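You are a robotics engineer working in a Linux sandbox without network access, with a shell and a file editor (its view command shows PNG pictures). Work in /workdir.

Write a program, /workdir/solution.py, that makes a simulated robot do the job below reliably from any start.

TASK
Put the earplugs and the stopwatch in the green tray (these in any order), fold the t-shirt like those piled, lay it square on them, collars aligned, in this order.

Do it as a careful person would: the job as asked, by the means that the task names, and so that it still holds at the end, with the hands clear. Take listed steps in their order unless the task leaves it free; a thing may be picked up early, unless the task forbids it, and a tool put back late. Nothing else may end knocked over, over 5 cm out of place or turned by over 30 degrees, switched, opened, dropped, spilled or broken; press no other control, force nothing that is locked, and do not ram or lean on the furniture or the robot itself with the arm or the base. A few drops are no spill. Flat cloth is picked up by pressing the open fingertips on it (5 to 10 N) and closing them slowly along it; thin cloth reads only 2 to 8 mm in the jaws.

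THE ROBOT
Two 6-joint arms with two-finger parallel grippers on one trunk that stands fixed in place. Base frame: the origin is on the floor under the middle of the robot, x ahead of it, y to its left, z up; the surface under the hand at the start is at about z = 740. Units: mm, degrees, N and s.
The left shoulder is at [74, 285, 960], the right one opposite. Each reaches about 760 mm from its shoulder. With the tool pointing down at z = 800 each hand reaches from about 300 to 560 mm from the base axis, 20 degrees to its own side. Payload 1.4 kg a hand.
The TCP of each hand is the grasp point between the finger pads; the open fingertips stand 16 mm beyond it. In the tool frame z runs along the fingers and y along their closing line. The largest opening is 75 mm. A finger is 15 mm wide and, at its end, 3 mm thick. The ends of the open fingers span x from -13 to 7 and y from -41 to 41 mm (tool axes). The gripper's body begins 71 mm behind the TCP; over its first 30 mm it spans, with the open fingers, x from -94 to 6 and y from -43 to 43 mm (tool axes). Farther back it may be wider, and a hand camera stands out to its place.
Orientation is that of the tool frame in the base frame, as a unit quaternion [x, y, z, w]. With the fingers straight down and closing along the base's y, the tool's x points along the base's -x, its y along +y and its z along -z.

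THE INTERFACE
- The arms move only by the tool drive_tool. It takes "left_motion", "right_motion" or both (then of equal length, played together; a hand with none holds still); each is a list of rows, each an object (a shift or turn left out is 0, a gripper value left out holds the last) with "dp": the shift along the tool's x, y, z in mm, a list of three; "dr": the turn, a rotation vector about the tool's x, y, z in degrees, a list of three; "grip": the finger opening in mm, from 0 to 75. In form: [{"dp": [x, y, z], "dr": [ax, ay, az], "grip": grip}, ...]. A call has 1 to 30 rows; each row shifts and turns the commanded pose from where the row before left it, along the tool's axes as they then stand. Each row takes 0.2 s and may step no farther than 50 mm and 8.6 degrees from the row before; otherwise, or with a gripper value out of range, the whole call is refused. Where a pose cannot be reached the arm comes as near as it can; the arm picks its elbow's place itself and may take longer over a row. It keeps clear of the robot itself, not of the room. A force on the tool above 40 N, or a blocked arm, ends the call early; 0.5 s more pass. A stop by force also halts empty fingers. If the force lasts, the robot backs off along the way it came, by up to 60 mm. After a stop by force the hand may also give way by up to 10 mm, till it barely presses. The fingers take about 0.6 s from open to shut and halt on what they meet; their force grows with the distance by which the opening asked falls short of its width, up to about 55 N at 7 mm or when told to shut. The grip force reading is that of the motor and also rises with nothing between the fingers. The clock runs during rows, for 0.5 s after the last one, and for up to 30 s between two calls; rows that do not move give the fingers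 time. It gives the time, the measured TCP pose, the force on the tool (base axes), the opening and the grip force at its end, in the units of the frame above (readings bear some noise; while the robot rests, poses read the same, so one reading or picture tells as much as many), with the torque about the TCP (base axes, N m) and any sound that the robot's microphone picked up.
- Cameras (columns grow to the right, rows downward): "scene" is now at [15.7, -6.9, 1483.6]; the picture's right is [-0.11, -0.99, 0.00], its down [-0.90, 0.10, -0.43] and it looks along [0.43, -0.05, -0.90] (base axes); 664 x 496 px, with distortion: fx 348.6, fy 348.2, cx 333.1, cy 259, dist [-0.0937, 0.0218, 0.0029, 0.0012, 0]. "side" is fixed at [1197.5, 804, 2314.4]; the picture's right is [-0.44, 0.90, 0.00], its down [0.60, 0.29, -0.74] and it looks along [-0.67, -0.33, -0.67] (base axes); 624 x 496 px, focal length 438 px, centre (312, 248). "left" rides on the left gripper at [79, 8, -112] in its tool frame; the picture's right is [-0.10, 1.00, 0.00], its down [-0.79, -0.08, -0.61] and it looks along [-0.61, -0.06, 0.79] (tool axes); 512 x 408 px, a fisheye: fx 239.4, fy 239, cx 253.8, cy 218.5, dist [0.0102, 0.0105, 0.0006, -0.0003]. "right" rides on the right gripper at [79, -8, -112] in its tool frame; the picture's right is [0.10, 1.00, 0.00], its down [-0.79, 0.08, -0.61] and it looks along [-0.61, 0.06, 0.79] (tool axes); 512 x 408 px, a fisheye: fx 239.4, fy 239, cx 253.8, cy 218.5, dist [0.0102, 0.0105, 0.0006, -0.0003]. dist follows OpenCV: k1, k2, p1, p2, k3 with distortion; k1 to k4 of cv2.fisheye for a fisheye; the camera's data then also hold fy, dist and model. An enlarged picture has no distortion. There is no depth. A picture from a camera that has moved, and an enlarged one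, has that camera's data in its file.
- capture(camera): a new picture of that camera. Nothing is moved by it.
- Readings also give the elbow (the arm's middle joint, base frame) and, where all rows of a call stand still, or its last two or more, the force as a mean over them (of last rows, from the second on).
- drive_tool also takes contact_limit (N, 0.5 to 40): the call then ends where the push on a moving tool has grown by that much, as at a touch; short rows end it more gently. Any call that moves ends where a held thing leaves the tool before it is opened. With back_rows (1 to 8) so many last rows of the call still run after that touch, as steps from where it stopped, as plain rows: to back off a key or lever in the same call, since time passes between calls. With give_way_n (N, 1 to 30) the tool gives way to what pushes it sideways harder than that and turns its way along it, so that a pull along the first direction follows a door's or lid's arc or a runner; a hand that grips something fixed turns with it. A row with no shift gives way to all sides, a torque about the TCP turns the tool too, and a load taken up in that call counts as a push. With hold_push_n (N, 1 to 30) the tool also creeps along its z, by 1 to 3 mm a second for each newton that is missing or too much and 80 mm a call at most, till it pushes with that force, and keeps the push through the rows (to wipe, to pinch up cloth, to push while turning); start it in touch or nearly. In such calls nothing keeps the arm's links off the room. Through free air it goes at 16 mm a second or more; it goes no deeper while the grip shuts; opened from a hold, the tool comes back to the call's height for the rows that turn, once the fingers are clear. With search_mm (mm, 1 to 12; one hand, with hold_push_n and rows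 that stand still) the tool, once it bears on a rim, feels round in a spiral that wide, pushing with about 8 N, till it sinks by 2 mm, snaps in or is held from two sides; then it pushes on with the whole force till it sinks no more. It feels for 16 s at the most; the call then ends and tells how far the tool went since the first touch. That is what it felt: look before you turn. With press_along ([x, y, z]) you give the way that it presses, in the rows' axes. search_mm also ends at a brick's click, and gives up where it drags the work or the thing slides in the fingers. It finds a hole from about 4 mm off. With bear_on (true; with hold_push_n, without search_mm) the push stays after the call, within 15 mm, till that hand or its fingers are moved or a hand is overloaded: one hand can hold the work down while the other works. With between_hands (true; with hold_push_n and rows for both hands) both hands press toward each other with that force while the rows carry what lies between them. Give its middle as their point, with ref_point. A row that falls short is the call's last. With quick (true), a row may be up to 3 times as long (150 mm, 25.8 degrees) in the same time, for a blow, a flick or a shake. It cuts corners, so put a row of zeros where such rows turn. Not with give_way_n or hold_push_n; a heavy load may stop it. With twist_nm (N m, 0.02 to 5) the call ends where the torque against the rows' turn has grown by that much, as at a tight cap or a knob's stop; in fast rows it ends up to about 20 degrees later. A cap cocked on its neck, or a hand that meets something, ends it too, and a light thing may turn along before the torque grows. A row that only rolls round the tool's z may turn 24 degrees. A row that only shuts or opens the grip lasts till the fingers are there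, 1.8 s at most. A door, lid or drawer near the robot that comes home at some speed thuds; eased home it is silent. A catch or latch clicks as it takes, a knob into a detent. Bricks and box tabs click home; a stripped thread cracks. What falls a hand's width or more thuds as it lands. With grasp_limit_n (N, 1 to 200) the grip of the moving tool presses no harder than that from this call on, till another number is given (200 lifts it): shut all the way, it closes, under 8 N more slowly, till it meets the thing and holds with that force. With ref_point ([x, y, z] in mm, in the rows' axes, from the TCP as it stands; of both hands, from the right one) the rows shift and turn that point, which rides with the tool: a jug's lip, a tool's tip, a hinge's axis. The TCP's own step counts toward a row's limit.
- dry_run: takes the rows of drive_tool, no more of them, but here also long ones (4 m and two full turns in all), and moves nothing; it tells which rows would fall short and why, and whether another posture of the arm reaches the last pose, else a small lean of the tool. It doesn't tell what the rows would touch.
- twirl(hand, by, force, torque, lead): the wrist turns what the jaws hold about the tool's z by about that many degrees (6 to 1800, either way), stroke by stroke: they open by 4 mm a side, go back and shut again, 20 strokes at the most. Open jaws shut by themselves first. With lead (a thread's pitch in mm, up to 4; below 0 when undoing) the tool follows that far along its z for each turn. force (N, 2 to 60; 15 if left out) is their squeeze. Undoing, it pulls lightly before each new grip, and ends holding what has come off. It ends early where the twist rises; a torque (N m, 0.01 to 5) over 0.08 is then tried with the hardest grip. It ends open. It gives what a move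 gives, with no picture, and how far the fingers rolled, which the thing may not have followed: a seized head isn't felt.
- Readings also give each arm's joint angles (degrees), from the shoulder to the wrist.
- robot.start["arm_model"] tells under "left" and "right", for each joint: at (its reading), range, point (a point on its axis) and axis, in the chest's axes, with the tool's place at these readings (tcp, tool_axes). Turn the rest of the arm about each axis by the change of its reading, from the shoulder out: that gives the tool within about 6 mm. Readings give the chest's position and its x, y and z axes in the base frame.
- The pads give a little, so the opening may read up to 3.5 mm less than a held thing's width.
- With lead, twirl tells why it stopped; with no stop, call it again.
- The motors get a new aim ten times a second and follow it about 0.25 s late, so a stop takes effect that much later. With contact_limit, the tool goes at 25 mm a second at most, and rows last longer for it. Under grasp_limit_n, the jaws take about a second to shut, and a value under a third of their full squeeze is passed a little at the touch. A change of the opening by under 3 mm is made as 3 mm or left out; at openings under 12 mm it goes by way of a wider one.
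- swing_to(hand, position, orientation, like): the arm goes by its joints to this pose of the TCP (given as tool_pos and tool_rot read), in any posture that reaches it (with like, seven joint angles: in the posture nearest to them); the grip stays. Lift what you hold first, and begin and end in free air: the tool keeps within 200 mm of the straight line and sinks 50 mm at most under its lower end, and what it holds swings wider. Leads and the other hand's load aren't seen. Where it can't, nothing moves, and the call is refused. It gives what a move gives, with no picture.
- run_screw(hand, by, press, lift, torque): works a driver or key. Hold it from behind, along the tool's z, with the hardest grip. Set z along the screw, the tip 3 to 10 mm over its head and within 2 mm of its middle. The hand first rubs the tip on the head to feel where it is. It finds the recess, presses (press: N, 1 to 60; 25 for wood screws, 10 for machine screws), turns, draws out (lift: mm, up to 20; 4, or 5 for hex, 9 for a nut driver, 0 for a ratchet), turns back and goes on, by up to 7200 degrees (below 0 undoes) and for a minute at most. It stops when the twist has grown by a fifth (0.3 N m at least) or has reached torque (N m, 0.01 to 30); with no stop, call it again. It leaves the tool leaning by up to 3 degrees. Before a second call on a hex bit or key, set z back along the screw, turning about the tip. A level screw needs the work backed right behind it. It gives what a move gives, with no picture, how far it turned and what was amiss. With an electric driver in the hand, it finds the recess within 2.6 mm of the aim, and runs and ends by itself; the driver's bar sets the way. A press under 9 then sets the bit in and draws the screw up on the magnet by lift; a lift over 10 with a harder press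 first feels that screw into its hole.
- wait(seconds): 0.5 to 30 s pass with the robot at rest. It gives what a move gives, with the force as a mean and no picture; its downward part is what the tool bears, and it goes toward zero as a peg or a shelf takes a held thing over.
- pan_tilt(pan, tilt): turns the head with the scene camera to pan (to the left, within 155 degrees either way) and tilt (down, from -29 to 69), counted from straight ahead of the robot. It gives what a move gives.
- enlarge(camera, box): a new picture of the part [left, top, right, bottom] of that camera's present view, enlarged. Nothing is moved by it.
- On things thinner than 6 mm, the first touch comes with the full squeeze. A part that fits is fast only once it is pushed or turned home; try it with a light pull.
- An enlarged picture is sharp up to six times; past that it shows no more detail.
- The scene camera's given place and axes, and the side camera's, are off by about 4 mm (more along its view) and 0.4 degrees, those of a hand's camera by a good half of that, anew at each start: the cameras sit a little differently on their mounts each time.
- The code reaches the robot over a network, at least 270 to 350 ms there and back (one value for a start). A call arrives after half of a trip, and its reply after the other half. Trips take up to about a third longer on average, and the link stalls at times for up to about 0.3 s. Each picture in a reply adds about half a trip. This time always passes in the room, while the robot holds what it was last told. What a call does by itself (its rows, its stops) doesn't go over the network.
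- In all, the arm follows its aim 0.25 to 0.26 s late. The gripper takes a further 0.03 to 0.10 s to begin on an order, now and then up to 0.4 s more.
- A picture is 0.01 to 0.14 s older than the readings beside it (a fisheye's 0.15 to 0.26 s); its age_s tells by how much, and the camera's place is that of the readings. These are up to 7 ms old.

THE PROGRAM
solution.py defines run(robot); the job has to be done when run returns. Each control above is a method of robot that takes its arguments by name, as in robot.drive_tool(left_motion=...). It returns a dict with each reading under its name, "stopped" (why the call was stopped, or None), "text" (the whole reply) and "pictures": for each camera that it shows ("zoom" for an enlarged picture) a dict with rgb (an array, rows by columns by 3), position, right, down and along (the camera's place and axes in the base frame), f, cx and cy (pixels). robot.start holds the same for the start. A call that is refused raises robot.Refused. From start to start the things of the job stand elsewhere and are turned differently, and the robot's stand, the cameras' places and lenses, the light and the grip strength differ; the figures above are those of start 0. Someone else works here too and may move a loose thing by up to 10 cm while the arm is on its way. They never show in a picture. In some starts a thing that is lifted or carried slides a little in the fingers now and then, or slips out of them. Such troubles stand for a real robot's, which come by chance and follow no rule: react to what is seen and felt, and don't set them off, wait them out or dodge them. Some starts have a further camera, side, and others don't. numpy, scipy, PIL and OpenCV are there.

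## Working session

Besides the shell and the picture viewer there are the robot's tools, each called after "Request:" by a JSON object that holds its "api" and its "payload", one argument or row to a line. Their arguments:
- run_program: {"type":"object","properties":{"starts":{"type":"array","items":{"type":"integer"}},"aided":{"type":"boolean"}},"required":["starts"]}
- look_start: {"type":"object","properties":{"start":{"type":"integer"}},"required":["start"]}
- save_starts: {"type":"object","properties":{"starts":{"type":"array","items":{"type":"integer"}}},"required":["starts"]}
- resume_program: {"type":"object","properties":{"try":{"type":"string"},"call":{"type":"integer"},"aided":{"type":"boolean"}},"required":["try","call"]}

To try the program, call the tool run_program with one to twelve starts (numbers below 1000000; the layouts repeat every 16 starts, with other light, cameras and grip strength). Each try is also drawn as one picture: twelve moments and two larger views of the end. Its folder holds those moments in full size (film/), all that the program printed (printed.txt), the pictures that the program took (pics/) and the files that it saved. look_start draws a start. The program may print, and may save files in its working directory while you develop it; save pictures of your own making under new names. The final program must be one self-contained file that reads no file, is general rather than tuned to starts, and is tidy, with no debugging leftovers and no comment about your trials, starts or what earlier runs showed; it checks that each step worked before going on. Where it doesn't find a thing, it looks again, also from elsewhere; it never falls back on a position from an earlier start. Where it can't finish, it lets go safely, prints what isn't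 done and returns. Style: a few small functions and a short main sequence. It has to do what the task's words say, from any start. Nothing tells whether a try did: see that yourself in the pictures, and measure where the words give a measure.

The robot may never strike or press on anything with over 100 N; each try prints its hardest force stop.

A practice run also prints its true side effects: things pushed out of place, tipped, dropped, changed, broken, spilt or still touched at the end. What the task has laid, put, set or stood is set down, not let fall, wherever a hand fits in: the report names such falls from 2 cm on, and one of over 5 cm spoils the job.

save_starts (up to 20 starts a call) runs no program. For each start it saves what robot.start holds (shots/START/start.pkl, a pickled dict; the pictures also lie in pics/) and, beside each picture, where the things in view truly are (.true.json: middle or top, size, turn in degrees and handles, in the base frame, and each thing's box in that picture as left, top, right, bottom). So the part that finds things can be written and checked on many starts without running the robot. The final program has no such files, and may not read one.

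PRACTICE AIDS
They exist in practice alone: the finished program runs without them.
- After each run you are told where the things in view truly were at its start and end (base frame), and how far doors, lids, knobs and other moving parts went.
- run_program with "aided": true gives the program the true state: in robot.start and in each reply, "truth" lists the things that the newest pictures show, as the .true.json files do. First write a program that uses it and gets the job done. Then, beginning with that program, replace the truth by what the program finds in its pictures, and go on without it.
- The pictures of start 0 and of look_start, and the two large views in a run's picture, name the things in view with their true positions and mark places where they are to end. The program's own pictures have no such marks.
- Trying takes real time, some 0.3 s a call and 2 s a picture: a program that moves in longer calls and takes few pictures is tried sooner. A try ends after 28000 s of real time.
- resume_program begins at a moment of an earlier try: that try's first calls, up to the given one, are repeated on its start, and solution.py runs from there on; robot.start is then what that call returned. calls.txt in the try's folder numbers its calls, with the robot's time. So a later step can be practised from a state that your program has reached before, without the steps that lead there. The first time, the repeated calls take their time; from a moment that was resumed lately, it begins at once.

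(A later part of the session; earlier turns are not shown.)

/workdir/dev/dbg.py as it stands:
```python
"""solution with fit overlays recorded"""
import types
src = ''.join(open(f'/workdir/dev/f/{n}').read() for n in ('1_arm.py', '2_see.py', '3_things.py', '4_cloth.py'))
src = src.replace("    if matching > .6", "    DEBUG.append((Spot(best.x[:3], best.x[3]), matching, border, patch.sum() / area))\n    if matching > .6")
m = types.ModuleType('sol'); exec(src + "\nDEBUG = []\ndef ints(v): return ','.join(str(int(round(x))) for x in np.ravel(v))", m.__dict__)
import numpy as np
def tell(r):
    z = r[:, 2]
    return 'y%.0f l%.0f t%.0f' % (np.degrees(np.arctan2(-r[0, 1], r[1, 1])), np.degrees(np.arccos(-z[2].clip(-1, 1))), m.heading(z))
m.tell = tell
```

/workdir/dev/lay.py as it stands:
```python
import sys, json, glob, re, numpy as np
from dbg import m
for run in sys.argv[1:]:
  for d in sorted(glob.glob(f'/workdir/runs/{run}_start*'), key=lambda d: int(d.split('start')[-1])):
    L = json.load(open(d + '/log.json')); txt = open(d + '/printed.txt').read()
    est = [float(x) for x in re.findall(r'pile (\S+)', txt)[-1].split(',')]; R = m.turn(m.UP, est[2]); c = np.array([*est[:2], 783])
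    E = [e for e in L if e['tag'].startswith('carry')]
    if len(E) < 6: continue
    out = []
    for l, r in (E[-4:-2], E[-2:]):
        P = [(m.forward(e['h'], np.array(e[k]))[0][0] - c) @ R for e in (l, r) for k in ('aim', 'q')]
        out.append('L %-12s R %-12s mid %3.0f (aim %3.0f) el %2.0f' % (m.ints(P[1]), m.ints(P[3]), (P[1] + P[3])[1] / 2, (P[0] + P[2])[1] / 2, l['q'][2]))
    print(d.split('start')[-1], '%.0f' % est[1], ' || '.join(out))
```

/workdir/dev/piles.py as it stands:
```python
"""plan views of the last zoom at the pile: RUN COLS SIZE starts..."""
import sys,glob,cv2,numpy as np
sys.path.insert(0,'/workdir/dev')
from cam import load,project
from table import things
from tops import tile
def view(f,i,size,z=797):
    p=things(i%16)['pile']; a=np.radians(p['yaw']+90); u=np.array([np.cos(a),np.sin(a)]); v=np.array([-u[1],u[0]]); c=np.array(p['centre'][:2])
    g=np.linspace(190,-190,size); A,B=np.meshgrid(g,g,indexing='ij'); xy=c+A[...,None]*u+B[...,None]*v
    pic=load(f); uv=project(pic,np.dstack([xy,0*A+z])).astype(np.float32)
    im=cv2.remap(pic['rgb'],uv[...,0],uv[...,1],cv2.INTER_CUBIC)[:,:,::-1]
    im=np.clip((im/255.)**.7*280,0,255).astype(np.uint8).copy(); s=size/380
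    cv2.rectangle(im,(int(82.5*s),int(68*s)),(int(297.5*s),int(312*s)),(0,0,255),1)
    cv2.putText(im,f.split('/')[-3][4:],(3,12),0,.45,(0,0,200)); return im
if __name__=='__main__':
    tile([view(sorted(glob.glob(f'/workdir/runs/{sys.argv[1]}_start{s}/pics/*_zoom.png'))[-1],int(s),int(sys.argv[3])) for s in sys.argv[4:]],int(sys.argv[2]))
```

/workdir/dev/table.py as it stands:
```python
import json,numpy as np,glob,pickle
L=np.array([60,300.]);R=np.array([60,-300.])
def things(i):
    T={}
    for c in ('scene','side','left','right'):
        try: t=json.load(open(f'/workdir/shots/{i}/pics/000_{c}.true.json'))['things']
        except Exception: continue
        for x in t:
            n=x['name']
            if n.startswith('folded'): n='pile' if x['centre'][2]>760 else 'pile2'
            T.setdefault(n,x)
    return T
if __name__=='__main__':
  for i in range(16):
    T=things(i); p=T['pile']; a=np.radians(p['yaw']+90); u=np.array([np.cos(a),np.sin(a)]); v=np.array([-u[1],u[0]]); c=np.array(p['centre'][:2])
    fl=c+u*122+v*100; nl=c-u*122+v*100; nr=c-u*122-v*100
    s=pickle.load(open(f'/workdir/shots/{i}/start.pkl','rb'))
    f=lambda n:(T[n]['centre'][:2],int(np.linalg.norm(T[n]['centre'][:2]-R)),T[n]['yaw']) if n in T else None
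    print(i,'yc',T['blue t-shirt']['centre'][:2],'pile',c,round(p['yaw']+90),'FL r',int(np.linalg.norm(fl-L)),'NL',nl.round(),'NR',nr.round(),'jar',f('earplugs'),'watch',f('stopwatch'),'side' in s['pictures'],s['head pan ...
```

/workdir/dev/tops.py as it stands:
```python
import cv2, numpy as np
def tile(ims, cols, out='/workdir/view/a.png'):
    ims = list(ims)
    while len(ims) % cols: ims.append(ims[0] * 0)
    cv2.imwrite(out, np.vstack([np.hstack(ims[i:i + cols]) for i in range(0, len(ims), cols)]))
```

View /workdir/view/a.png

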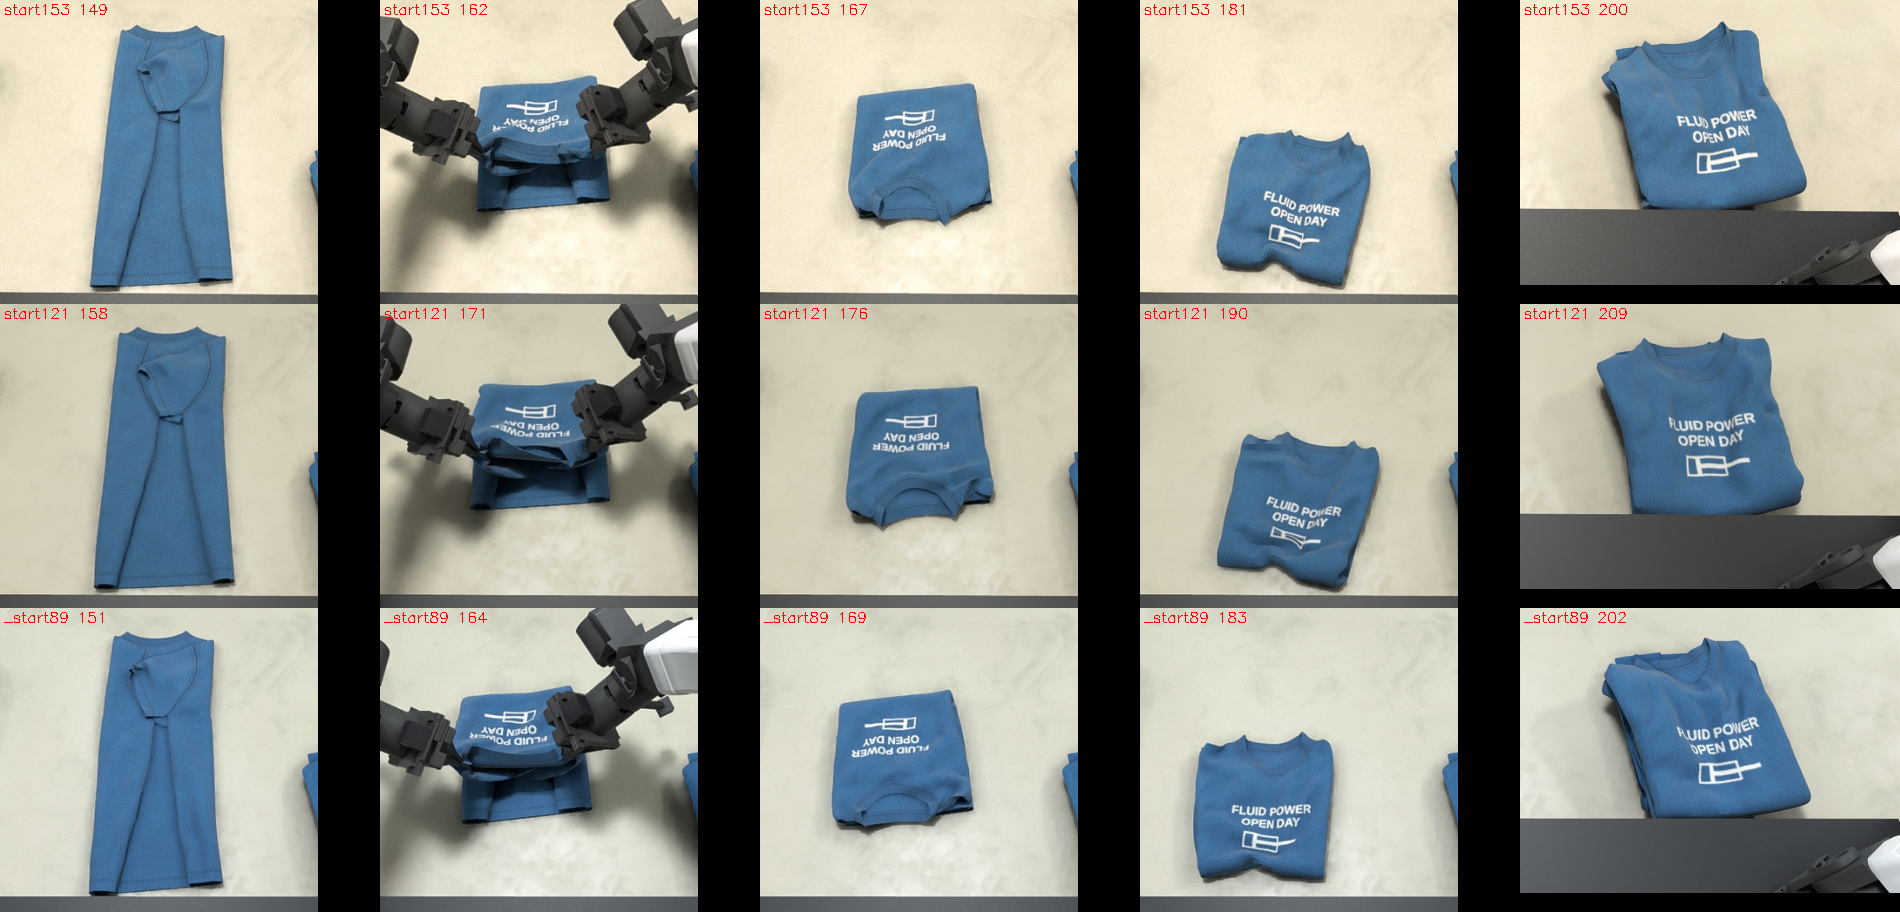

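Request:
{"api": "run_program", "payload": {
  "starts": [500005,500008,500009,500014,500015,500016,731008,731015,731017,731018,731020,731021]
}}

```text
start 500005: the program ran to its end; ended at 405 s after 185 calls; force stops 0; side effects: none; picture: runs/044_start500005/film.png
truly, at the start (base frame, mm): earplugs middle [577.0, -360.0, 762.0], turned -34.0 degrees; odds tray top [555.0, 370.0, 744.0], turned 0.0 degrees; stopwatch middle [571.0, -466.0, 750.0], turned -107.0 degrees; blue t-shirt middle [494.0, -20.0, 742.0], its own corners (two of the hem, then the upper outer ends) [[241.0, -211.0, 742.0], [228.0, 153.0, 742.0], [611.0, 259.0, 743.0], [630.0, -290.0, 743.0]], the middle of its top edge [718.0, -12.0, 742.0], 100% lying open; folded blue t-shirt middle [360.0, -378.0, 771.0], turned -95.0 degrees; folded blue t-shirt middle [369.0, -391.0, 750.0], turned -98.0 degrees
truly, at the end (base frame, mm): earplugs middle [522.0, 369.0, 766.0], turned 59.0 degrees; odds tray top [555.0, 370.0, 744.0], turned 0.0 degrees; stopwatch middle [591.0, 370.0, 754.0], turned -93.0 degrees; blue t-shirt middle [357.0, -372.0, 796.0], its own corners (two of the hem, then the upper outer ends) [[463.0, -320.0, 788.0], [452.0, -391.0, 796.0], [390.0, -343.0, 813.0], [400.0, -371.0, 786.0]], the middle of its top edge [470.0, -390.0, 786.0], 26% lying open; folded blue t-shirt middle [360.0, -378.0, 771.0], turned -95.0 degrees; folded blue t-shirt middle [369.0, -391.0, 750.0], turned -98.0 degrees; green tray middle [555.0, 370.0, 757.0], turned 0.0 degrees

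start 500008: the program ran to its end; ended at 364 s after 167 calls; force stops 0; side effects: none; picture: runs/044_start500008/film.png
truly, at the start (base frame, mm): earplugs middle [699.0, -217.0, 762.0], turned 91.0 degrees; odds tray top [505.0, 470.0, 744.0], turned 0.0 degrees; stopwatch middle [505.0, -251.0, 750.0], turned -76.0 degrees; blue t-shirt middle [444.0, 80.0, 742.0], its own corners (two of the hem, then the upper outer ends) [[191.0, -111.0, 742.0], [178.0, 253.0, 742.0], [561.0, 359.0, 743.0], [580.0, -190.0, 743.0]], the middle of its top edge [668.0, 88.0, 742.0], 100% lying open; folded blue t-shirt middle [291.0, -253.0, 771.0], turned -85.0 degrees; folded blue t-shirt middle [305.0, -256.0, 750.0], turned -87.0 degrees; plug-on coil middle [162.0, -860.0, 753.0], turned -90.0 degrees
truly, at the end (base frame, mm): earplugs middle [468.0, 471.0, 766.0], turned 144.0 degrees; odds tray top [505.0, 470.0, 744.0], turned 0.0 degrees; stopwatch middle [536.0, 468.0, 754.0], turned -92.0 degrees; blue t-shirt middle [290.0, -255.0, 794.0], its own corners (two of the hem, then the upper outer ends) [[392.0, -157.0, 789.0], [400.0, -334.0, 787.0], [321.0, -217.0, 794.0], [313.0, -237.0, 786.0]], the middle of its top edge [401.0, -243.0, 789.0], 27% lying open; plug-on coil middle [162.0, -860.0, 753.0], turned -90.0 degrees; green tray middle [505.0, 470.0, 757.0], turned 0.0 degrees; plug-on coil middle [162.0, -915.0, 753.0], turned -82.0 degrees; folded blue t-shirt middle [291.0, -253.0, 771.0], turned -85.0 degrees; folded blue t-shirt middle [305.0, -257.0, 750.0], turned -87.0 degrees; plug-on coil middle [162.0, -973.0, 753.0], turned -96.0 degrees

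start 500009: the program ran to its end; ended at 356 s after 168 calls; force stops 0; side effects: none; picture: runs/044_start500009/film.png
truly, at the start (base frame, mm): earplugs middle [708.0, -242.0, 762.0], turned -101.0 degrees; odds tray top [505.0, 470.0, 744.0], turned 0.0 degrees; stopwatch middle [533.0, -452.0, 750.0], turned 119.0 degrees; blue t-shirt middle [444.0, 80.0, 742.0], its own corners (two of the hem, then the upper outer ends) [[191.0, -111.0, 742.0], [178.0, 253.0, 742.0], [561.0, 359.0, 743.0], [580.0, -190.0, 743.0]], the middle of its top edge [668.0, 88.0, 742.0], 100% lying open; folded blue t-shirt middle [307.0, -261.0, 771.0], turned -84.0 degrees; folded blue t-shirt middle [321.0, -264.0, 750.0], turned -87.0 degrees; green tray middle [505.0, 470.0, 757.0], turned 0.0 degrees
truly, at the end (base frame, mm): earplugs middle [467.0, 475.0, 766.0], turned -37.0 degrees; odds tray top [505.0, 470.0, 744.0], turned 0.0 degrees; stopwatch middle [531.0, 472.0, 754.0], turned 89.0 degrees; blue t-shirt middle [294.0, -262.0, 796.0], its own corners (two of the hem, then the upper outer ends) [[375.0, -174.0, 787.0], [398.0, -325.0, 793.0], [312.0, -237.0, 791.0], [327.0, -258.0, 786.0]], the middle of its top edge [409.0, -237.0, 785.0], 26% lying open; plug-on coil middle [162.0, -860.0, 753.0], turned -90.0 degrees; green tray middle [505.0, 470.0, 757.0], turned 0.0 degrees; plug-on coil middle [162.0, -915.0, 753.0], turned -82.0 degrees; folded blue t-shirt middle [307.0, -261.0, 771.0], turned -84.0 degrees; folded blue t-shirt middle [321.0, -264.0, 750.0], turned -87.0 degrees; plug-on coil middle [162.0, -973.0, 753.0], turned -96.0 degrees

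start 500014: the program ran to its end; ended at 386 s after 179 calls; force stops 2, the hardest at 40 N; side effects: none; picture: runs/044_start500014/film.png
truly, at the start (base frame, mm): earplugs middle [535.0, -560.0, 762.0], turned 6.0 degrees; odds tray top [505.0, 320.0, 744.0], turned 0.0 degrees; stopwatch middle [537.0, -395.0, 750.0], turned -138.0 degrees; blue t-shirt middle [444.0, -70.0, 742.0], its own corners (two of the hem, then the upper outer ends) [[191.0, -261.0, 742.0], [178.0, 103.0, 742.0], [561.0, 209.0, 743.0], [580.0, -340.0, 743.0]], the middle of its top edge [668.0, -62.0, 742.0], 100% lying open; folded blue t-shirt middle [300.0, -392.0, 771.0], turned -90.0 degrees; folded blue t-shirt middle [309.0, -401.0, 750.0], turned -93.0 degrees; green tray middle [505.0, 320.0, 757.0], turned 0.0 degrees
truly, at the end (base frame, mm): earplugs middle [461.0, 321.0, 766.0], turned 138.0 degrees; odds tray top [505.0, 320.0, 744.0], turned 0.0 degrees; stopwatch middle [536.0, 321.0, 754.0], turned 93.0 degrees; blue t-shirt middle [307.0, -382.0, 795.0], its own corners (two of the hem, then the upper outer ends) [[410.0, -294.0, 787.0], [416.0, -447.0, 789.0], [353.0, -376.0, 797.0], [324.0, -375.0, 787.0]], the middle of its top edge [425.0, -385.0, 788.0], 28% lying open; folded blue t-shirt middle [301.0, -391.0, 771.0], turned -89.0 degrees; folded blue t-shirt middle [310.0, -399.0, 750.0], turned -92.0 degrees; green tray middle [505.0, 320.0, 757.0], turned 0.0 degrees

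start 500015: the program ran to its end; ended at 349 s after 167 calls; force stops 0; side effects: none; picture: runs/044_start500015/film.png
truly, at the start (base frame, mm): earplugs middle [689.0, -348.0, 762.0], turned 107.0 degrees; odds tray top [505.0, 470.0, 744.0], turned 0.0 degrees; stopwatch middle [464.0, -489.0, 750.0], turned 71.0 degrees; blue t-shirt middle [444.0, 80.0, 742.0], its own corners (two of the hem, then the upper outer ends) [[191.0, -111.0, 742.0], [178.0, 253.0, 742.0], [561.0, 359.0, 743.0], [580.0, -190.0, 743.0]], the middle of its top edge [668.0, 88.0, 742.0], 100% lying open; folded blue t-shirt middle [335.0, -284.0, 771.0], turned -107.0 degrees; folded blue t-shirt middle [341.0, -295.0, 750.0], turned -110.0 degrees; plug-on coil middle [162.0, -860.0, 753.0], turned -90.0 degrees; green tray middle [505.0, 470.0, 757.0], turned 0.0 degrees; plug-on coil middle [162.0, -915.0, 753.0], turned -82.0 degrees
truly, at the end (base frame, mm): earplugs middle [468.0, 471.0, 766.0], turned 178.0 degrees; odds tray top [505.0, 470.0, 744.0], turned 0.0 degrees; stopwatch middle [540.0, 471.0, 754.0], turned 91.0 degrees; blue t-shirt middle [332.0, -289.0, 797.0], its own corners (two of the hem, then the upper outer ends) [[449.0, -238.0, 788.0], [398.0, -396.0, 788.0], [369.0, -266.0, 808.0], [352.0, -279.0, 792.0]], the middle of its top edge [443.0, -320.0, 789.0], 26% lying open; plug-on coil middle [162.0, -860.0, 753.0], turned -90.0 degrees; green tray middle [505.0, 470.0, 757.0], turned 0.0 degrees; plug-on coil middle [162.0, -915.0, 753.0], turned -82.0 degrees; folded blue t-shirt middle [335.0, -284.0, 771.0], turned -107.0 degrees; folded blue t-shirt middle [341.0, -295.0, 750.0], turned -110.0 degrees; plug-on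 coil middle [162.0, -973.0, 753.0], turned -96.0 degrees

start 500016: the program ran to its end; ended at 354 s after 166 calls; force stops 0; side effects: none; picture: runs/044_start500016/film.png
truly, at the start (base frame, mm): earplugs middle [576.0, -532.0, 762.0], turned -110.0 degrees; odds tray top [505.0, 320.0, 744.0], turned 0.0 degrees; stopwatch middle [500.0, -392.0, 750.0], turned 13.0 degrees; blue t-shirt middle [444.0, -70.0, 742.0], its own corners (two of the hem, then the upper outer ends) [[191.0, -261.0, 742.0], [178.0, 103.0, 742.0], [561.0, 209.0, 743.0], [580.0, -340.0, 743.0]], the middle of its top edge [668.0, -62.0, 742.0], 100% lying open; folded blue t-shirt middle [303.0, -453.0, 771.0], turned -89.0 degrees; folded blue t-shirt middle [312.0, -460.0, 750.0], turned -91.0 degrees; green tray middle [505.0, 320.0, 757.0], turned 0.0 degrees
truly, at the end (base frame, mm): earplugs middle [458.0, 318.0, 766.0], turned 17.0 degrees; odds tray top [505.0, 320.0, 744.0], turned 0.0 degrees; stopwatch middle [536.0, 321.0, 754.0], turned -88.0 degrees; blue t-shirt middle [309.0, -441.0, 795.0], its own corners (two of the hem, then the upper outer ends) [[411.0, -361.0, 788.0], [416.0, -526.0, 788.0], [353.0, -414.0, 793.0], [340.0, -436.0, 787.0]], the middle of its top edge [424.0, -440.0, 789.0], 27% lying open; folded blue t-shirt middle [303.0, -449.0, 771.0], turned -86.0 degrees; folded blue t-shirt middle [316.0, -453.0, 750.0], turned -88.0 degrees; green tray middle [505.0, 320.0, 757.0], turned 0.0 degrees; plug-on coil middle [162.0, -1010.0, 753.0], turned -90.0 degrees

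start 731008: the program ran to its end; ended at 357 s after 168 calls; force stops 0; side effects: none; picture: runs/044_start731008/film.png
truly, at the start (base frame, mm): earplugs middle [576.0, -532.0, 762.0], turned -110.0 degrees; odds tray top [505.0, 320.0, 744.0], turned 0.0 degrees; stopwatch middle [500.0, -392.0, 750.0], turned 13.0 degrees; blue t-shirt middle [444.0, -70.0, 742.0], its own corners (two of the hem, then the upper outer ends) [[191.0, -261.0, 742.0], [178.0, 103.0, 742.0], [561.0, 209.0, 743.0], [580.0, -340.0, 743.0]], the middle of its top edge [668.0, -62.0, 742.0], 100% lying open; folded blue t-shirt middle [303.0, -453.0, 771.0], turned -89.0 degrees; folded blue t-shirt middle [312.0, -460.0, 750.0], turned -91.0 degrees; green tray middle [505.0, 320.0, 757.0], turned 0.0 degrees
truly, at the end (base frame, mm): earplugs middle [457.0, 321.0, 766.0], turned 15.0 degrees; odds tray top [505.0, 320.0, 744.0], turned 0.0 degrees; stopwatch middle [533.0, 322.0, 754.0], turned -89.0 degrees; blue t-shirt middle [304.0, -440.0, 794.0], its own corners (two of the hem, then the upper outer ends) [[395.0, -360.0, 788.0], [397.0, -518.0, 788.0], [350.0, -425.0, 786.0], [303.0, -412.0, 786.0]], the middle of its top edge [427.0, -445.0, 779.0], 29% lying open; folded blue t-shirt middle [304.0, -447.0, 771.0], turned -85.0 degrees; folded blue t-shirt middle [317.0, -451.0, 750.0], turned -88.0 degrees; green tray middle [505.0, 320.0, 757.0], turned 0.0 degrees; plug-on coil middle [162.0, -1010.0, 753.0], turned -90.0 degrees

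start 731015: the program ran to its end; ended at 360 s after 166 calls; force stops 0; side effects: none; picture: runs/044_start731015/film.png
truly, at the start (base frame, mm): earplugs middle [561.0, -399.0, 762.0], turned 136.0 degrees; odds tray top [505.0, 370.0, 744.0], turned 0.0 degrees; stopwatch middle [697.0, -322.0, 750.0], turned 90.0 degrees; blue t-shirt middle [444.0, -20.0, 742.0], its own corners (two of the hem, then the upper outer ends) [[191.0, -211.0, 742.0], [178.0, 153.0, 742.0], [561.0, 259.0, 743.0], [580.0, -290.0, 743.0]], the middle of its top edge [668.0, -12.0, 742.0], 100% lying open; folded blue t-shirt middle [303.0, -379.0, 771.0], turned -80.0 degrees; folded blue t-shirt middle [316.0, -377.0, 750.0], turned -82.0 degrees; green tray middle [505.0, 370.0, 757.0], turned 0.0 degrees
truly, at the end (base frame, mm): earplugs middle [465.0, 370.0, 766.0], turned -114.0 degrees; odds tray top [505.0, 370.0, 744.0], turned 0.0 degrees; stopwatch middle [537.0, 373.0, 754.0], turned -90.0 degrees; blue t-shirt middle [304.0, -375.0, 795.0], its own corners (two of the hem, then the upper outer ends) [[407.0, -291.0, 787.0], [433.0, -441.0, 783.0], [322.0, -348.0, 787.0], [253.0, -351.0, 786.0]], the middle of its top edge [420.0, -354.0, 789.0], 28% lying open; folded blue t-shirt middle [303.0, -378.0, 771.0], turned -80.0 degrees; folded blue t-shirt middle [317.0, -377.0, 750.0], turned -82.0 degrees; green tray middle [505.0, 370.0, 757.0], turned 0.0 degrees; plug-on coil middle [162.0, -960.0, 753.0], turned -90.0 degrees

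start 731017: the program ran to its end; ended at 390 s after 188 calls; force stops 0; side effects: none; picture: runs/044_start731017/film.png
truly, at the start (base frame, mm): earplugs middle [708.0, -242.0, 762.0], turned -101.0 degrees; odds tray top [505.0, 470.0, 744.0], turned 0.0 degrees; stopwatch middle [533.0, -452.0, 750.0], turned 119.0 degrees; blue t-shirt middle [444.0, 80.0, 742.0], its own corners (two of the hem, then the upper outer ends) [[191.0, -111.0, 742.0], [178.0, 253.0, 742.0], [561.0, 359.0, 743.0], [580.0, -190.0, 743.0]], the middle of its top edge [668.0, 88.0, 742.0], 100% lying open; folded blue t-shirt middle [307.0, -261.0, 771.0], turned -84.0 degrees; folded blue t-shirt middle [321.0, -264.0, 750.0], turned -87.0 degrees
truly, at the end (base frame, mm): earplugs middle [474.0, 472.0, 766.0], turned -41.0 degrees; odds tray top [505.0, 470.0, 744.0], turned 0.0 degrees; stopwatch middle [534.0, 469.0, 754.0], turned 89.0 degrees; blue t-shirt middle [293.0, -259.0, 795.0], its own corners (two of the hem, then the upper outer ends) [[367.0, -156.0, 787.0], [402.0, -312.0, 792.0], [322.0, -219.0, 797.0], [307.0, -235.0, 786.0]], the middle of its top edge [409.0, -249.0, 790.0], 26% lying open; plug-on coil middle [162.0, -860.0, 753.0], turned -90.0 degrees; green tray middle [505.0, 470.0, 757.0], turned 0.0 degrees; plug-on coil middle [162.0, -915.0, 753.0], turned -82.0 degrees; folded blue t-shirt middle [307.0, -261.0, 771.0], turned -84.0 degrees; folded blue t-shirt middle [321.0, -264.0, 750.0], turned -87.0 degrees; plug-on coil middle [162.0, -973.0, 753.0], turned -96.0 degrees

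start 731018: the program ran to its end; ended at 351 s after 167 calls; force stops 0; side effects: none; picture: runs/044_start731018/film.png
truly, at the start (base frame, mm): earplugs middle [759.0, -222.0, 762.0], turned 80.0 degrees; odds tray top [505.0, 470.0, 744.0], turned 0.0 degrees; stopwatch middle [518.0, -434.0, 750.0], turned -42.0 degrees; blue t-shirt middle [444.0, 80.0, 742.0], its own corners (two of the hem, then the upper outer ends) [[191.0, -111.0, 742.0], [178.0, 253.0, 742.0], [561.0, 359.0, 743.0], [580.0, -190.0, 743.0]], the middle of its top edge [668.0, 88.0, 742.0], 100% lying open; folded blue t-shirt middle [302.0, -283.0, 771.0], turned -91.0 degrees; folded blue t-shirt middle [311.0, -292.0, 750.0], turned -93.0 degrees; plug-on coil middle [162.0, -860.0, 753.0], turned -90.0 degrees
truly, at the end (base frame, mm): earplugs middle [459.0, 469.0, 766.0], turned 140.0 degrees; odds tray top [505.0, 470.0, 744.0], turned 0.0 degrees; stopwatch middle [538.0, 478.0, 754.0], turned -90.0 degrees; blue t-shirt middle [303.0, -287.0, 795.0], its own corners (two of the hem, then the upper outer ends) [[402.0, -208.0, 786.0], [381.0, -377.0, 787.0], [355.0, -250.0, 804.0], [315.0, -274.0, 793.0]], the middle of its top edge [422.0, -276.0, 780.0], 27% lying open; plug-on coil middle [162.0, -860.0, 753.0], turned -90.0 degrees; green tray middle [505.0, 470.0, 757.0], turned 0.0 degrees; plug-on coil middle [162.0, -915.0, 753.0], turned -82.0 degrees; folded blue t-shirt middle [302.0, -282.0, 771.0], turned -90.0 degrees; folded blue t-shirt middle [311.0, -291.0, 750.0], turned -93.0 degrees; plug-on coil middle [162.0, -973.0, 753.0], turned -96.0 degrees

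start 731020: the program ran to its end; ended at 341 s after 167 calls; force stops 0; side effects: none; picture: runs/044_start731020/film.png
truly, at the start (base frame, mm): earplugs middle [708.0, -354.0, 762.0], turned -62.0 degrees; odds tray top [505.0, 370.0, 744.0], turned 0.0 degrees; stopwatch middle [534.0, -364.0, 750.0], turned -90.0 degrees; blue t-shirt middle [444.0, -20.0, 742.0], its own corners (two of the hem, then the upper outer ends) [[191.0, -211.0, 742.0], [178.0, 153.0, 742.0], [561.0, 259.0, 743.0], [580.0, -290.0, 743.0]], the middle of its top edge [668.0, -12.0, 742.0], 100% lying open; folded blue t-shirt middle [297.0, -413.0, 771.0], turned -94.0 degrees; folded blue t-shirt middle [306.0, -425.0, 750.0], turned -96.0 degrees
truly, at the end (base frame, mm): earplugs middle [459.0, 372.0, 766.0], turned 33.0 degrees; odds tray top [505.0, 370.0, 744.0], turned 0.0 degrees; stopwatch middle [537.0, 370.0, 754.0], turned 89.0 degrees; blue t-shirt middle [296.0, -420.0, 795.0], its own corners (two of the hem, then the upper outer ends) [[401.0, -351.0, 784.0], [392.0, -506.0, 788.0], [335.0, -394.0, 804.0], [318.0, -396.0, 786.0]], the middle of its top edge [412.0, -424.0, 787.0], 27% lying open; folded blue t-shirt middle [297.0, -412.0, 771.0], turned -93.0 degrees; folded blue t-shirt middle [306.0, -423.0, 750.0], turned -95.0 degrees; green tray middle [505.0, 370.0, 757.0], turned 0.0 degrees; plug-on coil middle [162.0, -960.0, 753.0], turned -90.0 degrees; plug-on coil middle [162.0, -1015.0, 753.0], turned -82.0 degrees

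start 731021: the program ran to its end; ended at 357 s after 167 calls; force stops 0; side effects: none; picture: runs/044_start731021/film.png
truly, at the start (base frame, mm): earplugs middle [772.0, -371.0, 762.0], turned 26.0 degrees; odds tray top [505.0, 320.0, 744.0], turned 0.0 degrees; stopwatch middle [550.0, -468.0, 750.0], turned -4.0 degrees; blue t-shirt middle [444.0, -70.0, 742.0], its own corners (two of the hem, then the upper outer ends) [[191.0, -261.0, 742.0], [178.0, 103.0, 742.0], [561.0, 209.0, 743.0], [580.0, -340.0, 743.0]], the middle of its top edge [668.0, -62.0, 742.0], 100% lying open; folded blue t-shirt middle [327.0, -453.0, 771.0], turned -91.0 degrees; folded blue t-shirt middle [336.0, -462.0, 750.0], turned -94.0 degrees; green tray middle [505.0, 320.0, 757.0], turned 0.0 degrees
truly, at the end (base frame, mm): earplugs middle [461.0, 321.0, 766.0], turned 129.0 degrees; odds tray top [505.0, 320.0, 744.0], turned 0.0 degrees; stopwatch middle [535.0, 321.0, 754.0], turned -90.0 degrees; blue t-shirt middle [328.0, -443.0, 795.0], its own corners (two of the hem, then the upper outer ends) [[433.0, -375.0, 788.0], [429.0, -533.0, 788.0], [369.0, -417.0, 787.0], [281.0, -375.0, 795.0]], the middle of its top edge [441.0, -465.0, 790.0], 27% lying open; folded blue t-shirt middle [328.0, -451.0, 771.0], turned -90.0 degrees; folded blue t-shirt middle [337.0, -459.0, 750.0], turned -93.0 degrees; green tray middle [505.0, 320.0, 757.0], turned 0.0 degrees; plug-on coil middle [162.0, -1010.0, 753.0], turned -90.0 degrees
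```

```bash
cd /workdir/dev; python piles.py 044 4 380 500005 500008 500009 500014 500015 500016 731008 731015 731017 731018 731020 731021
```

```text
(no output)
```

View /workdir/view/a.png

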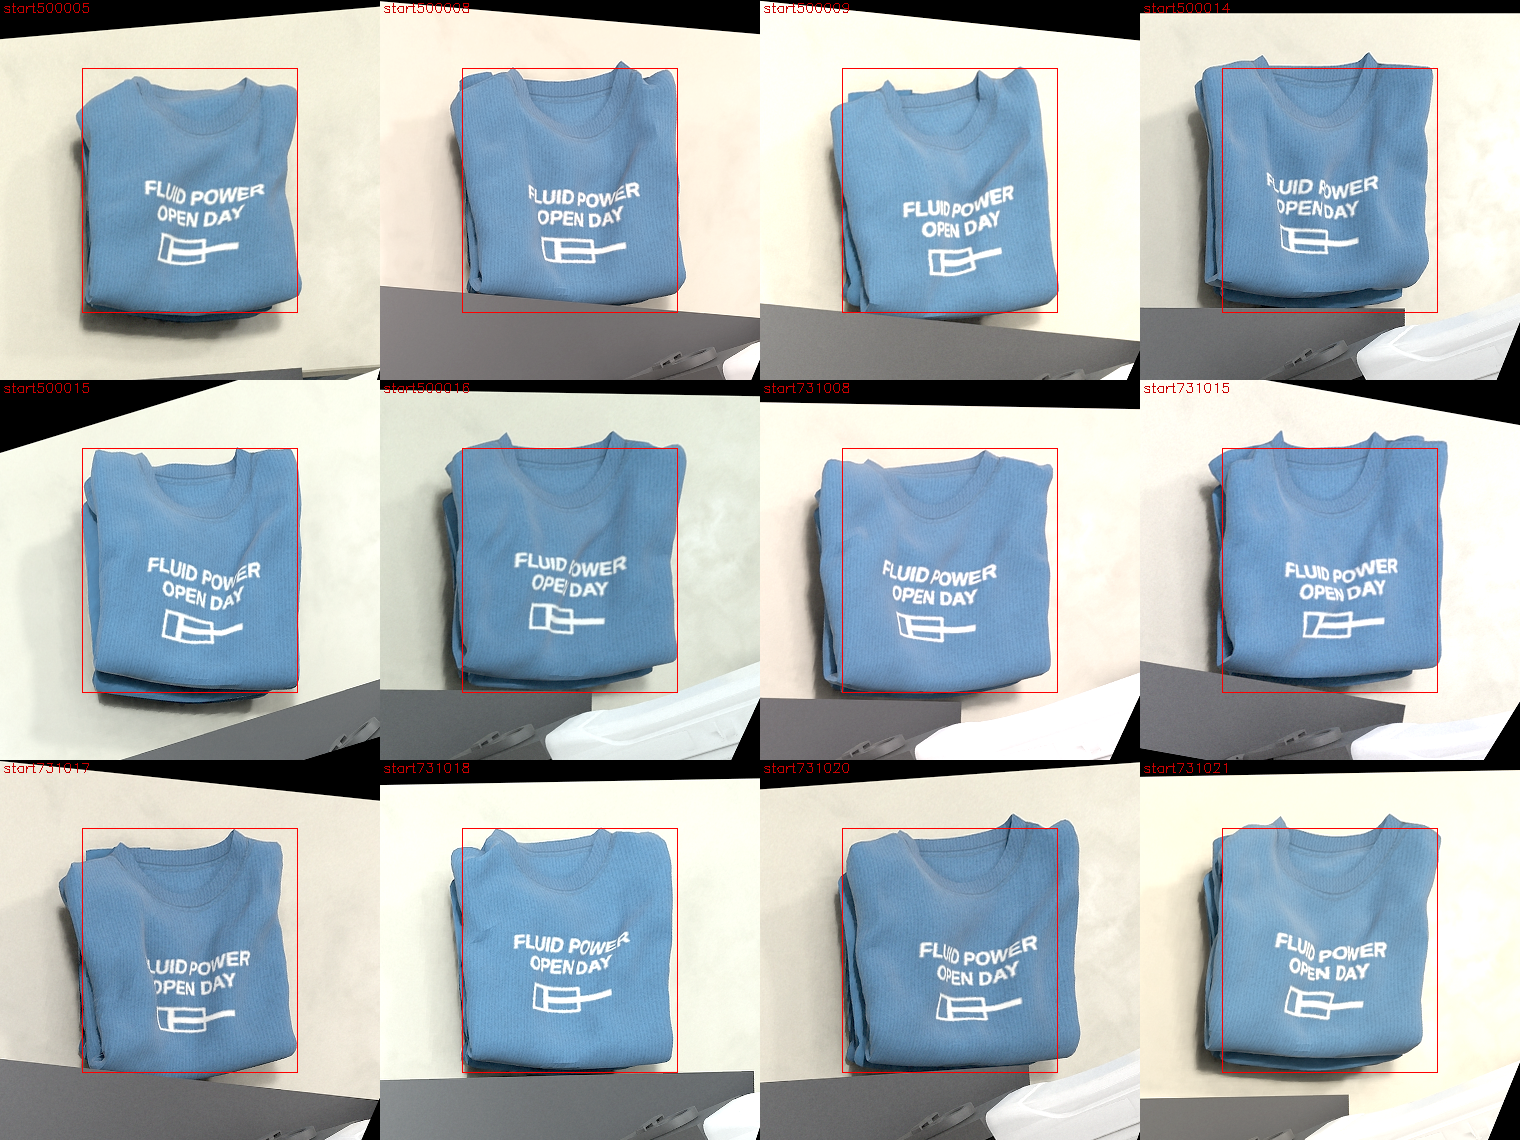

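```bash
cd /workdir/dev; python lay.py 041 042 033 031 | cut -c1-170; for s in 500014 731017 500005; do ls ../runs/044_start$s/pics/*.png | xargs -n1 basename | sed 's/.png//; s/_zoom/z/; s/_left/L/; s/_right/R/' | tr '\n' ' '; echo; awk '{printf "%s%s ", $1, substr($4,1,2)}' ../runs/044_start$s/calls.txt | sed 's/[0-9]*dr/d/g; s/[0-9]*en/e/g; s/[0-9]*ca/C/g; s/ //g'; echo; done; cat piles.py
```

```text
137 -255 L -110,66,196  R -111,-65,194 mid   1 (aim   1) el 68 || L 49,73,18     R 37,-61,14    mid   6 (aim   5) el 92
137 -255 L -112,64,195  R -112,-56,193 mid   4 (aim   2) el 68 || L 47,71,18     R 43,-53,18    mid   9 (aim   8) el 92
55 -380 L -97,63,196   R -95,-57,189  mid   3 (aim   2) el 28 || L 51,65,27     R 56,-63,18    mid   1 (aim  -3) el 53
75 -310 L -108,52,199  R -98,-73,191  mid -10 (aim -13) el 40 || L 48,56,27     R 55,-72,18    mid  -8 (aim -10) el 55
84 -372 L -104,59,194  R -113,-63,190 mid  -2 (aim  -6) el 33 || L 52,56,32     R 48,-71,20    mid  -7 (aim  -9) el 50
86 -262 L -110,56,197  R -114,-69,190 mid  -6 (aim  -8) el 63 || L 51,59,23     R 45,-71,14    mid  -6 (aim  -3) el 84
88 -255 L -110,61,191  R -104,-63,185 mid  -1 (aim  -2) el 69 || L 46,67,26     R 43,-62,19    mid   3 (aim   5) el 93
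89 -255 L -110,61,202  R -109,-64,194 mid  -2 (aim  -1) el 66 || L 51,67,21     R 44,-61,17    mid   3 (aim   3) el 90
90 -283 L -104,60,197  R -108,-61,189 mid  -0 (aim  -1) el 60 || L 49,62,30     R 47,-62,19    mid  -0 (aim   4) el 81
92 -407 L -85,53,199   R -93,-63,192  mid  -5 (aim  -7) el 29 || L 61,49,32     R 56,-70,18    mid -11 (aim -10) el 28
93 -449 L -110,66,197  R -116,-59,188 mid   4 (aim   1) el 30 || L 40,66,32     R 37,-60,19    mid   3 (aim   2) el 29
96 -454 L -101,60,201  R -110,-50,193 mid   5 (aim   5) el 28 || L 51,56,38     R 49,-56,19    mid   0 (aim   2) el 27
100 -369 L -112,55,200  R -113,-64,190 mid  -5 (aim  -9) el 30 || L 42,56,29     R 46,-66,20    mid  -5 (aim -11) el 52
106 -272 L -105,47,206  R -114,-73,203 mid -13 (aim -14) el 58 || L 55,49,28     R 51,-77,18    mid -14 (aim -13) el 79
75 -310 L -110,54,205  R -109,-73,194 mid  -9 (aim -13) el 39 || L 51,55,29     R 53,-74,18    mid  -9 (aim -10) el 54
78 -392 L -98,59,196   R -103,-67,191 mid  -4 (aim  -4) el 31 || L 59,57,31     R 57,-72,15    mid  -7 (aim  -7) el 34
80 -452 L -100,49,203  R -111,-61,192 mid  -6 (aim  -7) el 27 || L 52,53,41     R 51,-62,22    mid  -5 (aim   5) el 27
81 -306 L -112,46,199  R -107,-66,196 mid -10 (aim -11) el 43 || L 50,46,35     R 49,-67,14    mid -10 (aim  -7) el 58
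82 -437 L -101,72,188  R -110,-60,185 mid   6 (aim   3) el 31 || L 56,68,21     R 47,-62,14    mid   3 (aim   2) el 28
84 -372 L -103,54,196  R -112,-65,190 mid  -5 (aim  -9) el 28 || L 49,53,29     R 44,-69,17    mid  -8 (aim -11) el 48
85 -382 L -106,73,204  R -106,-69,191 mid   2 (aim  -2) el 27 || L 54,79,25     R 49,-63,15    mid   8 (aim   6) el 30
87 -376 L -106,58,202  R -111,-59,191 mid  -0 (aim   0) el 32 || L 46,59,28     R 47,-64,19    mid  -3 (aim  -6) el 51
89 -255 L -111,61,202  R -114,-63,200 mid  -1 (aim  -1) el 65 || L 56,68,21     R 44,-64,17    mid   2 (aim   2) el 90
90 -283 L -109,60,195  R -104,-59,188 mid   0 (aim  -1) el 60 || L 44,59,29     R 52,-62,15    mid  -1 (aim   4) el 80
92 -407 L -88,51,195   R -90,-68,188  mid  -9 (aim  -9) el 30 || L 56,47,33     R 55,-72,16    mid -12 (aim -11) el 29
93 -449 L -103,61,191  R -115,-67,184 mid  -3 (aim  -7) el 30 || L 40,64,30     R 37,-66,21    mid  -1 (aim   3) el 29
000L 000R 000_scene 000_side 005_scene 006z 007z 008z 009z 010z 011z 013z 014z 015z 016z 017z 020R 023R 040z 041z 042z 043z 044z 047L 049L 056L 066z 067z 068z 069z 070z 071z 073z 074z 075z 078R 080R 098z 099z 100z 101z 102z 105L 107L 113L 122z 123z 124z 125z 126z 128L 138z 140R 150z 152L 153R 173z 176z 183z 184z 186L 197z 198z 199z 201L 202R 216z 217z 
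1sw2sw3paCeeeeeeeeeeedCdCdddddddddddeeeeedCdCddddCddddddeeeeeeeeedCdCddddddddddddeeeeedCdCddddCddddddeeeeedCdddddddedCdddddddedCCddddddddddddddddeddeddd147sw148sweedCddddddddeeedCCdddddddddddee
000L 000R 000_scene 000_side 004_scene 005z 006z 007z 008z 009z 010z 011z 013z 014z 015z 016z 019R 021R 035z 036z 037z 038z 039z 041z 043R 046R 064z 065z 066z 067z 069z 071L 074L 080L 089z 090z 091z 093z 094z 095z 096z 097z 098z 101R 103R 122z 123z 124z 125z 126z 128L 131L 137L 145z 146z 147z 148z 149z 150z 152L 162z 164R 174z 176L 177R 184z 187z 192z 193z 195L 205z 206z 207z 209L 210R 223z 224z 
1sw2sw3paCeeeeeeeeeeedCdCddddddd27sw28sweeeeeedCdCddddddddddddeeeeedCdCddddCddddddeeeeeeeeedCdCddddddddddddddeeeeedCdCddddCddddddeeeeeedCdddddddedCdddddddedCCdddddeddedddeedCddddddddeeedCCddddddddddee
000L 000R 000_scene 000_side 004_scene 005z 006z 007z 008z 009z 010z 012z 013z 014z 015z 016z 019R 022R 039z 040z 041z 042z 043z 046L 048L 055L 065z 066z 067z 068z 069z 070z 072z 073z 074z 077R 079R 095z 096z 098z 099z 100z 102L 105L 111L 120z 121z 122z 123z 124z 126L 127R 137z 139L 149z 151L 160z 163R 172z 174L 175R 182z 185z 190z 191z 193L 204z 205z 206z 208L 209R 222z 223z 
1sw2sw3paCeeeeeeeeeeedCdCdddddddddddeeeeedCdCddddCddddddeeeeeeeeedCdCdddddddddddeeeeedCdCddddCddddddeeeeedCCdddddddedCdddddddedCdddddddedCdddddddedCCdddddeddedddeedCddddddddeeedCCddddddddddee
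"""plan views of the last zoom at the pile: RUN COLS SIZE starts..."""
import sys,glob,cv2,numpy as np
sys.path.insert(0,'/workdir/dev')
from cam import load,project
from table import things
from tops import tile
def view(f,i,size,z=797):
    p=things(i%16)['pile']; a=np.radians(p['yaw']+90); u=np.array([np.cos(a),np.sin(a)]); v=np.array([-u[1],u[0]]); c=np.array(p['centre'][:2])
    g=np.linspace(190,-190,size); A,B=np.meshgrid(g,g,indexing='ij'); xy=c+A[...,None]*u+B[...,None]*v
    pic=load(f); uv=project(pic,np.dstack([xy,0*A+z])).astype(np.float32)
    im=cv2.remap(pic['rgb'],uv[...,0],uv[...,1],cv2.INTER_CUBIC)[:,:,::-1]
    im=np.clip((im/255.)**.7*280,0,255).astype(np.uint8).copy(); s=size/380
    cv2.rectangle(im,(int(82.5*s),int(68*s)),(int(297.5*s),int(312*s)),(0,0,255),1)
    cv2.putText(im,f.split('/')[-3][4:],(3,12),0,.45,(0,0,200)); return im
if __name__=='__main__':
    tile([view(sorted(glob.glob(f'/workdir/runs/{sys.argv[1]}_start{s}/pics/*_zoom.png'))[-1],int(s),int(sys.argv[3])) for s in sys.argv[4:]],int(sys.argv[2]))
```

```bash
cd /workdir/dev; cat errs.py | head -50; cat ../runs/044_start731017/pics/209_left.json; echo; cat ../start0/pics/000_left.json; echo; cat ../start0/pics/000_right.json; nproc
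```

```text
"""all hand errors of a run, recomputed from its pictures"""
import sys, glob, json, re, pickle, cv2, numpy as np
from multiprocessing import Pool
from dbg import m
from collar_far import load
from reg import A
def items(d):
    L = json.load(open(d + '/log.json')); txt = open(d + '/printed.txt').read()
    est = [float(x) for x in re.findall(r'pile (\S+)', txt)[0].split(',')]
    pile = m.Packet(np.array([*est[:2], 783]), m.unit(est[2]), 243.5, est[3]); fs = sorted(glob.glob(d + '/pics/*.png'))
    for i, e in enumerate(L):
        if not e['tag'].startswith('travel<pinch'): continue
        kind = next(x['tag'] for x in L[i:] if x['tag'].split('<')[0] in ('fold_sleeve', 'fold_corner', 'fold_collar', 'draw_near', 'swing_round', 'carry')).split('<')[0]
        h = e['h']; tip, rot, _ = m.forward(h, np.array(e['q']))
        want = tip[0] + rot[0] @ (np.array([79, 8 * m.SIDES[h], -112]) - m.TIP)
        f = min((f for f in fs if f.endswith(h + '.png')), key=lambda f: np.linalg.norm(json.load(open(f[:-4] + '.json'))['position'] - want))
        zs = [z for z in fs[:fs.index(f)] if 'zoom' in z and 560 < json.load(open(z[:-4] + '.json'))['f'] < 620 and abs(json.load(open(z[:-4] + '.json'))['right'][0]) < .05]
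        stack = kind in ('swing_round', 'carry'); outline = m.solid(m.cloth_patches(load(zs[-1]), pile, 753 if stack else 744, 20000)[0])
        yield kind, h, A(load(f), (tip[0], rot[0])), outline, 753 if stack else 744
def one(d):
    return d.split('start')[-1], [(k, h, m.hand_error(a, h, o, z)) for k, h, a, o, z in items(d)]
TOTAL = {55: 5.5, 56: -2.5, 59: -11, 61: 3, 62: 19, 64: 21.5, 65: -5, 70: -13.5, 73: -4, 74: -4, 76: -5, 77: -4.5}
if __name__ == '__main__':
    for s, E in Pool().map(one, sorted(glob.glob('/workdir/runs/026_start*'))):
        print(s, '%5.1f' % TOTAL[int(s)], ' '.join('%s%s %-9s' % (k.split('_')[-1][:3], h[0].upper(), m.ints(e[:3])) for k, h, e in E if k not in ('draw_near', 'fold_corner')))
{"position": [298.6, 224.9, 965.3], "right": [0.1111, 0.9938, -0.0067], "down": [0.7754, -0.0824, 0.6261], "along": [0.6217, -0.0747, -0.7797], "f": 239.4, "cx": 253.8, "cy": 218.5, "fy": 239.0, "dist": [0.0102, 0.0105, 0.0006, -0.0003], "model": "fisheye", "age_s": 0.238}
{"position": [191.5, 39.7, 1062.5], "right": [0.1115, 0.9938, -0.0024], "down": [0.7782, -0.0859, 0.6221], "along": [0.618, -0.0712, -0.783], "f": 239.4, "cx": 253.8, "cy": 218.5, "fy": 239.0, "dist": [0.0102, 0.0105, 0.0006, -0.0003], "model": "fisheye", "age_s": 0.159}
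{"position": [232.0, -252.2, 1133.0], "right": [-0.1041, 0.9945, 0.0119], "down": [0.7854, 0.0749, 0.6143], "along": [0.6101, 0.0733, -0.7889], "f": 239.4, "cx": 253.8, "cy": 218.5, "fy": 239.0, "dist": [0.0102, 0.0105, 0.0006, -0.0003], "model": "fisheye", "age_s": 0.218}2
```

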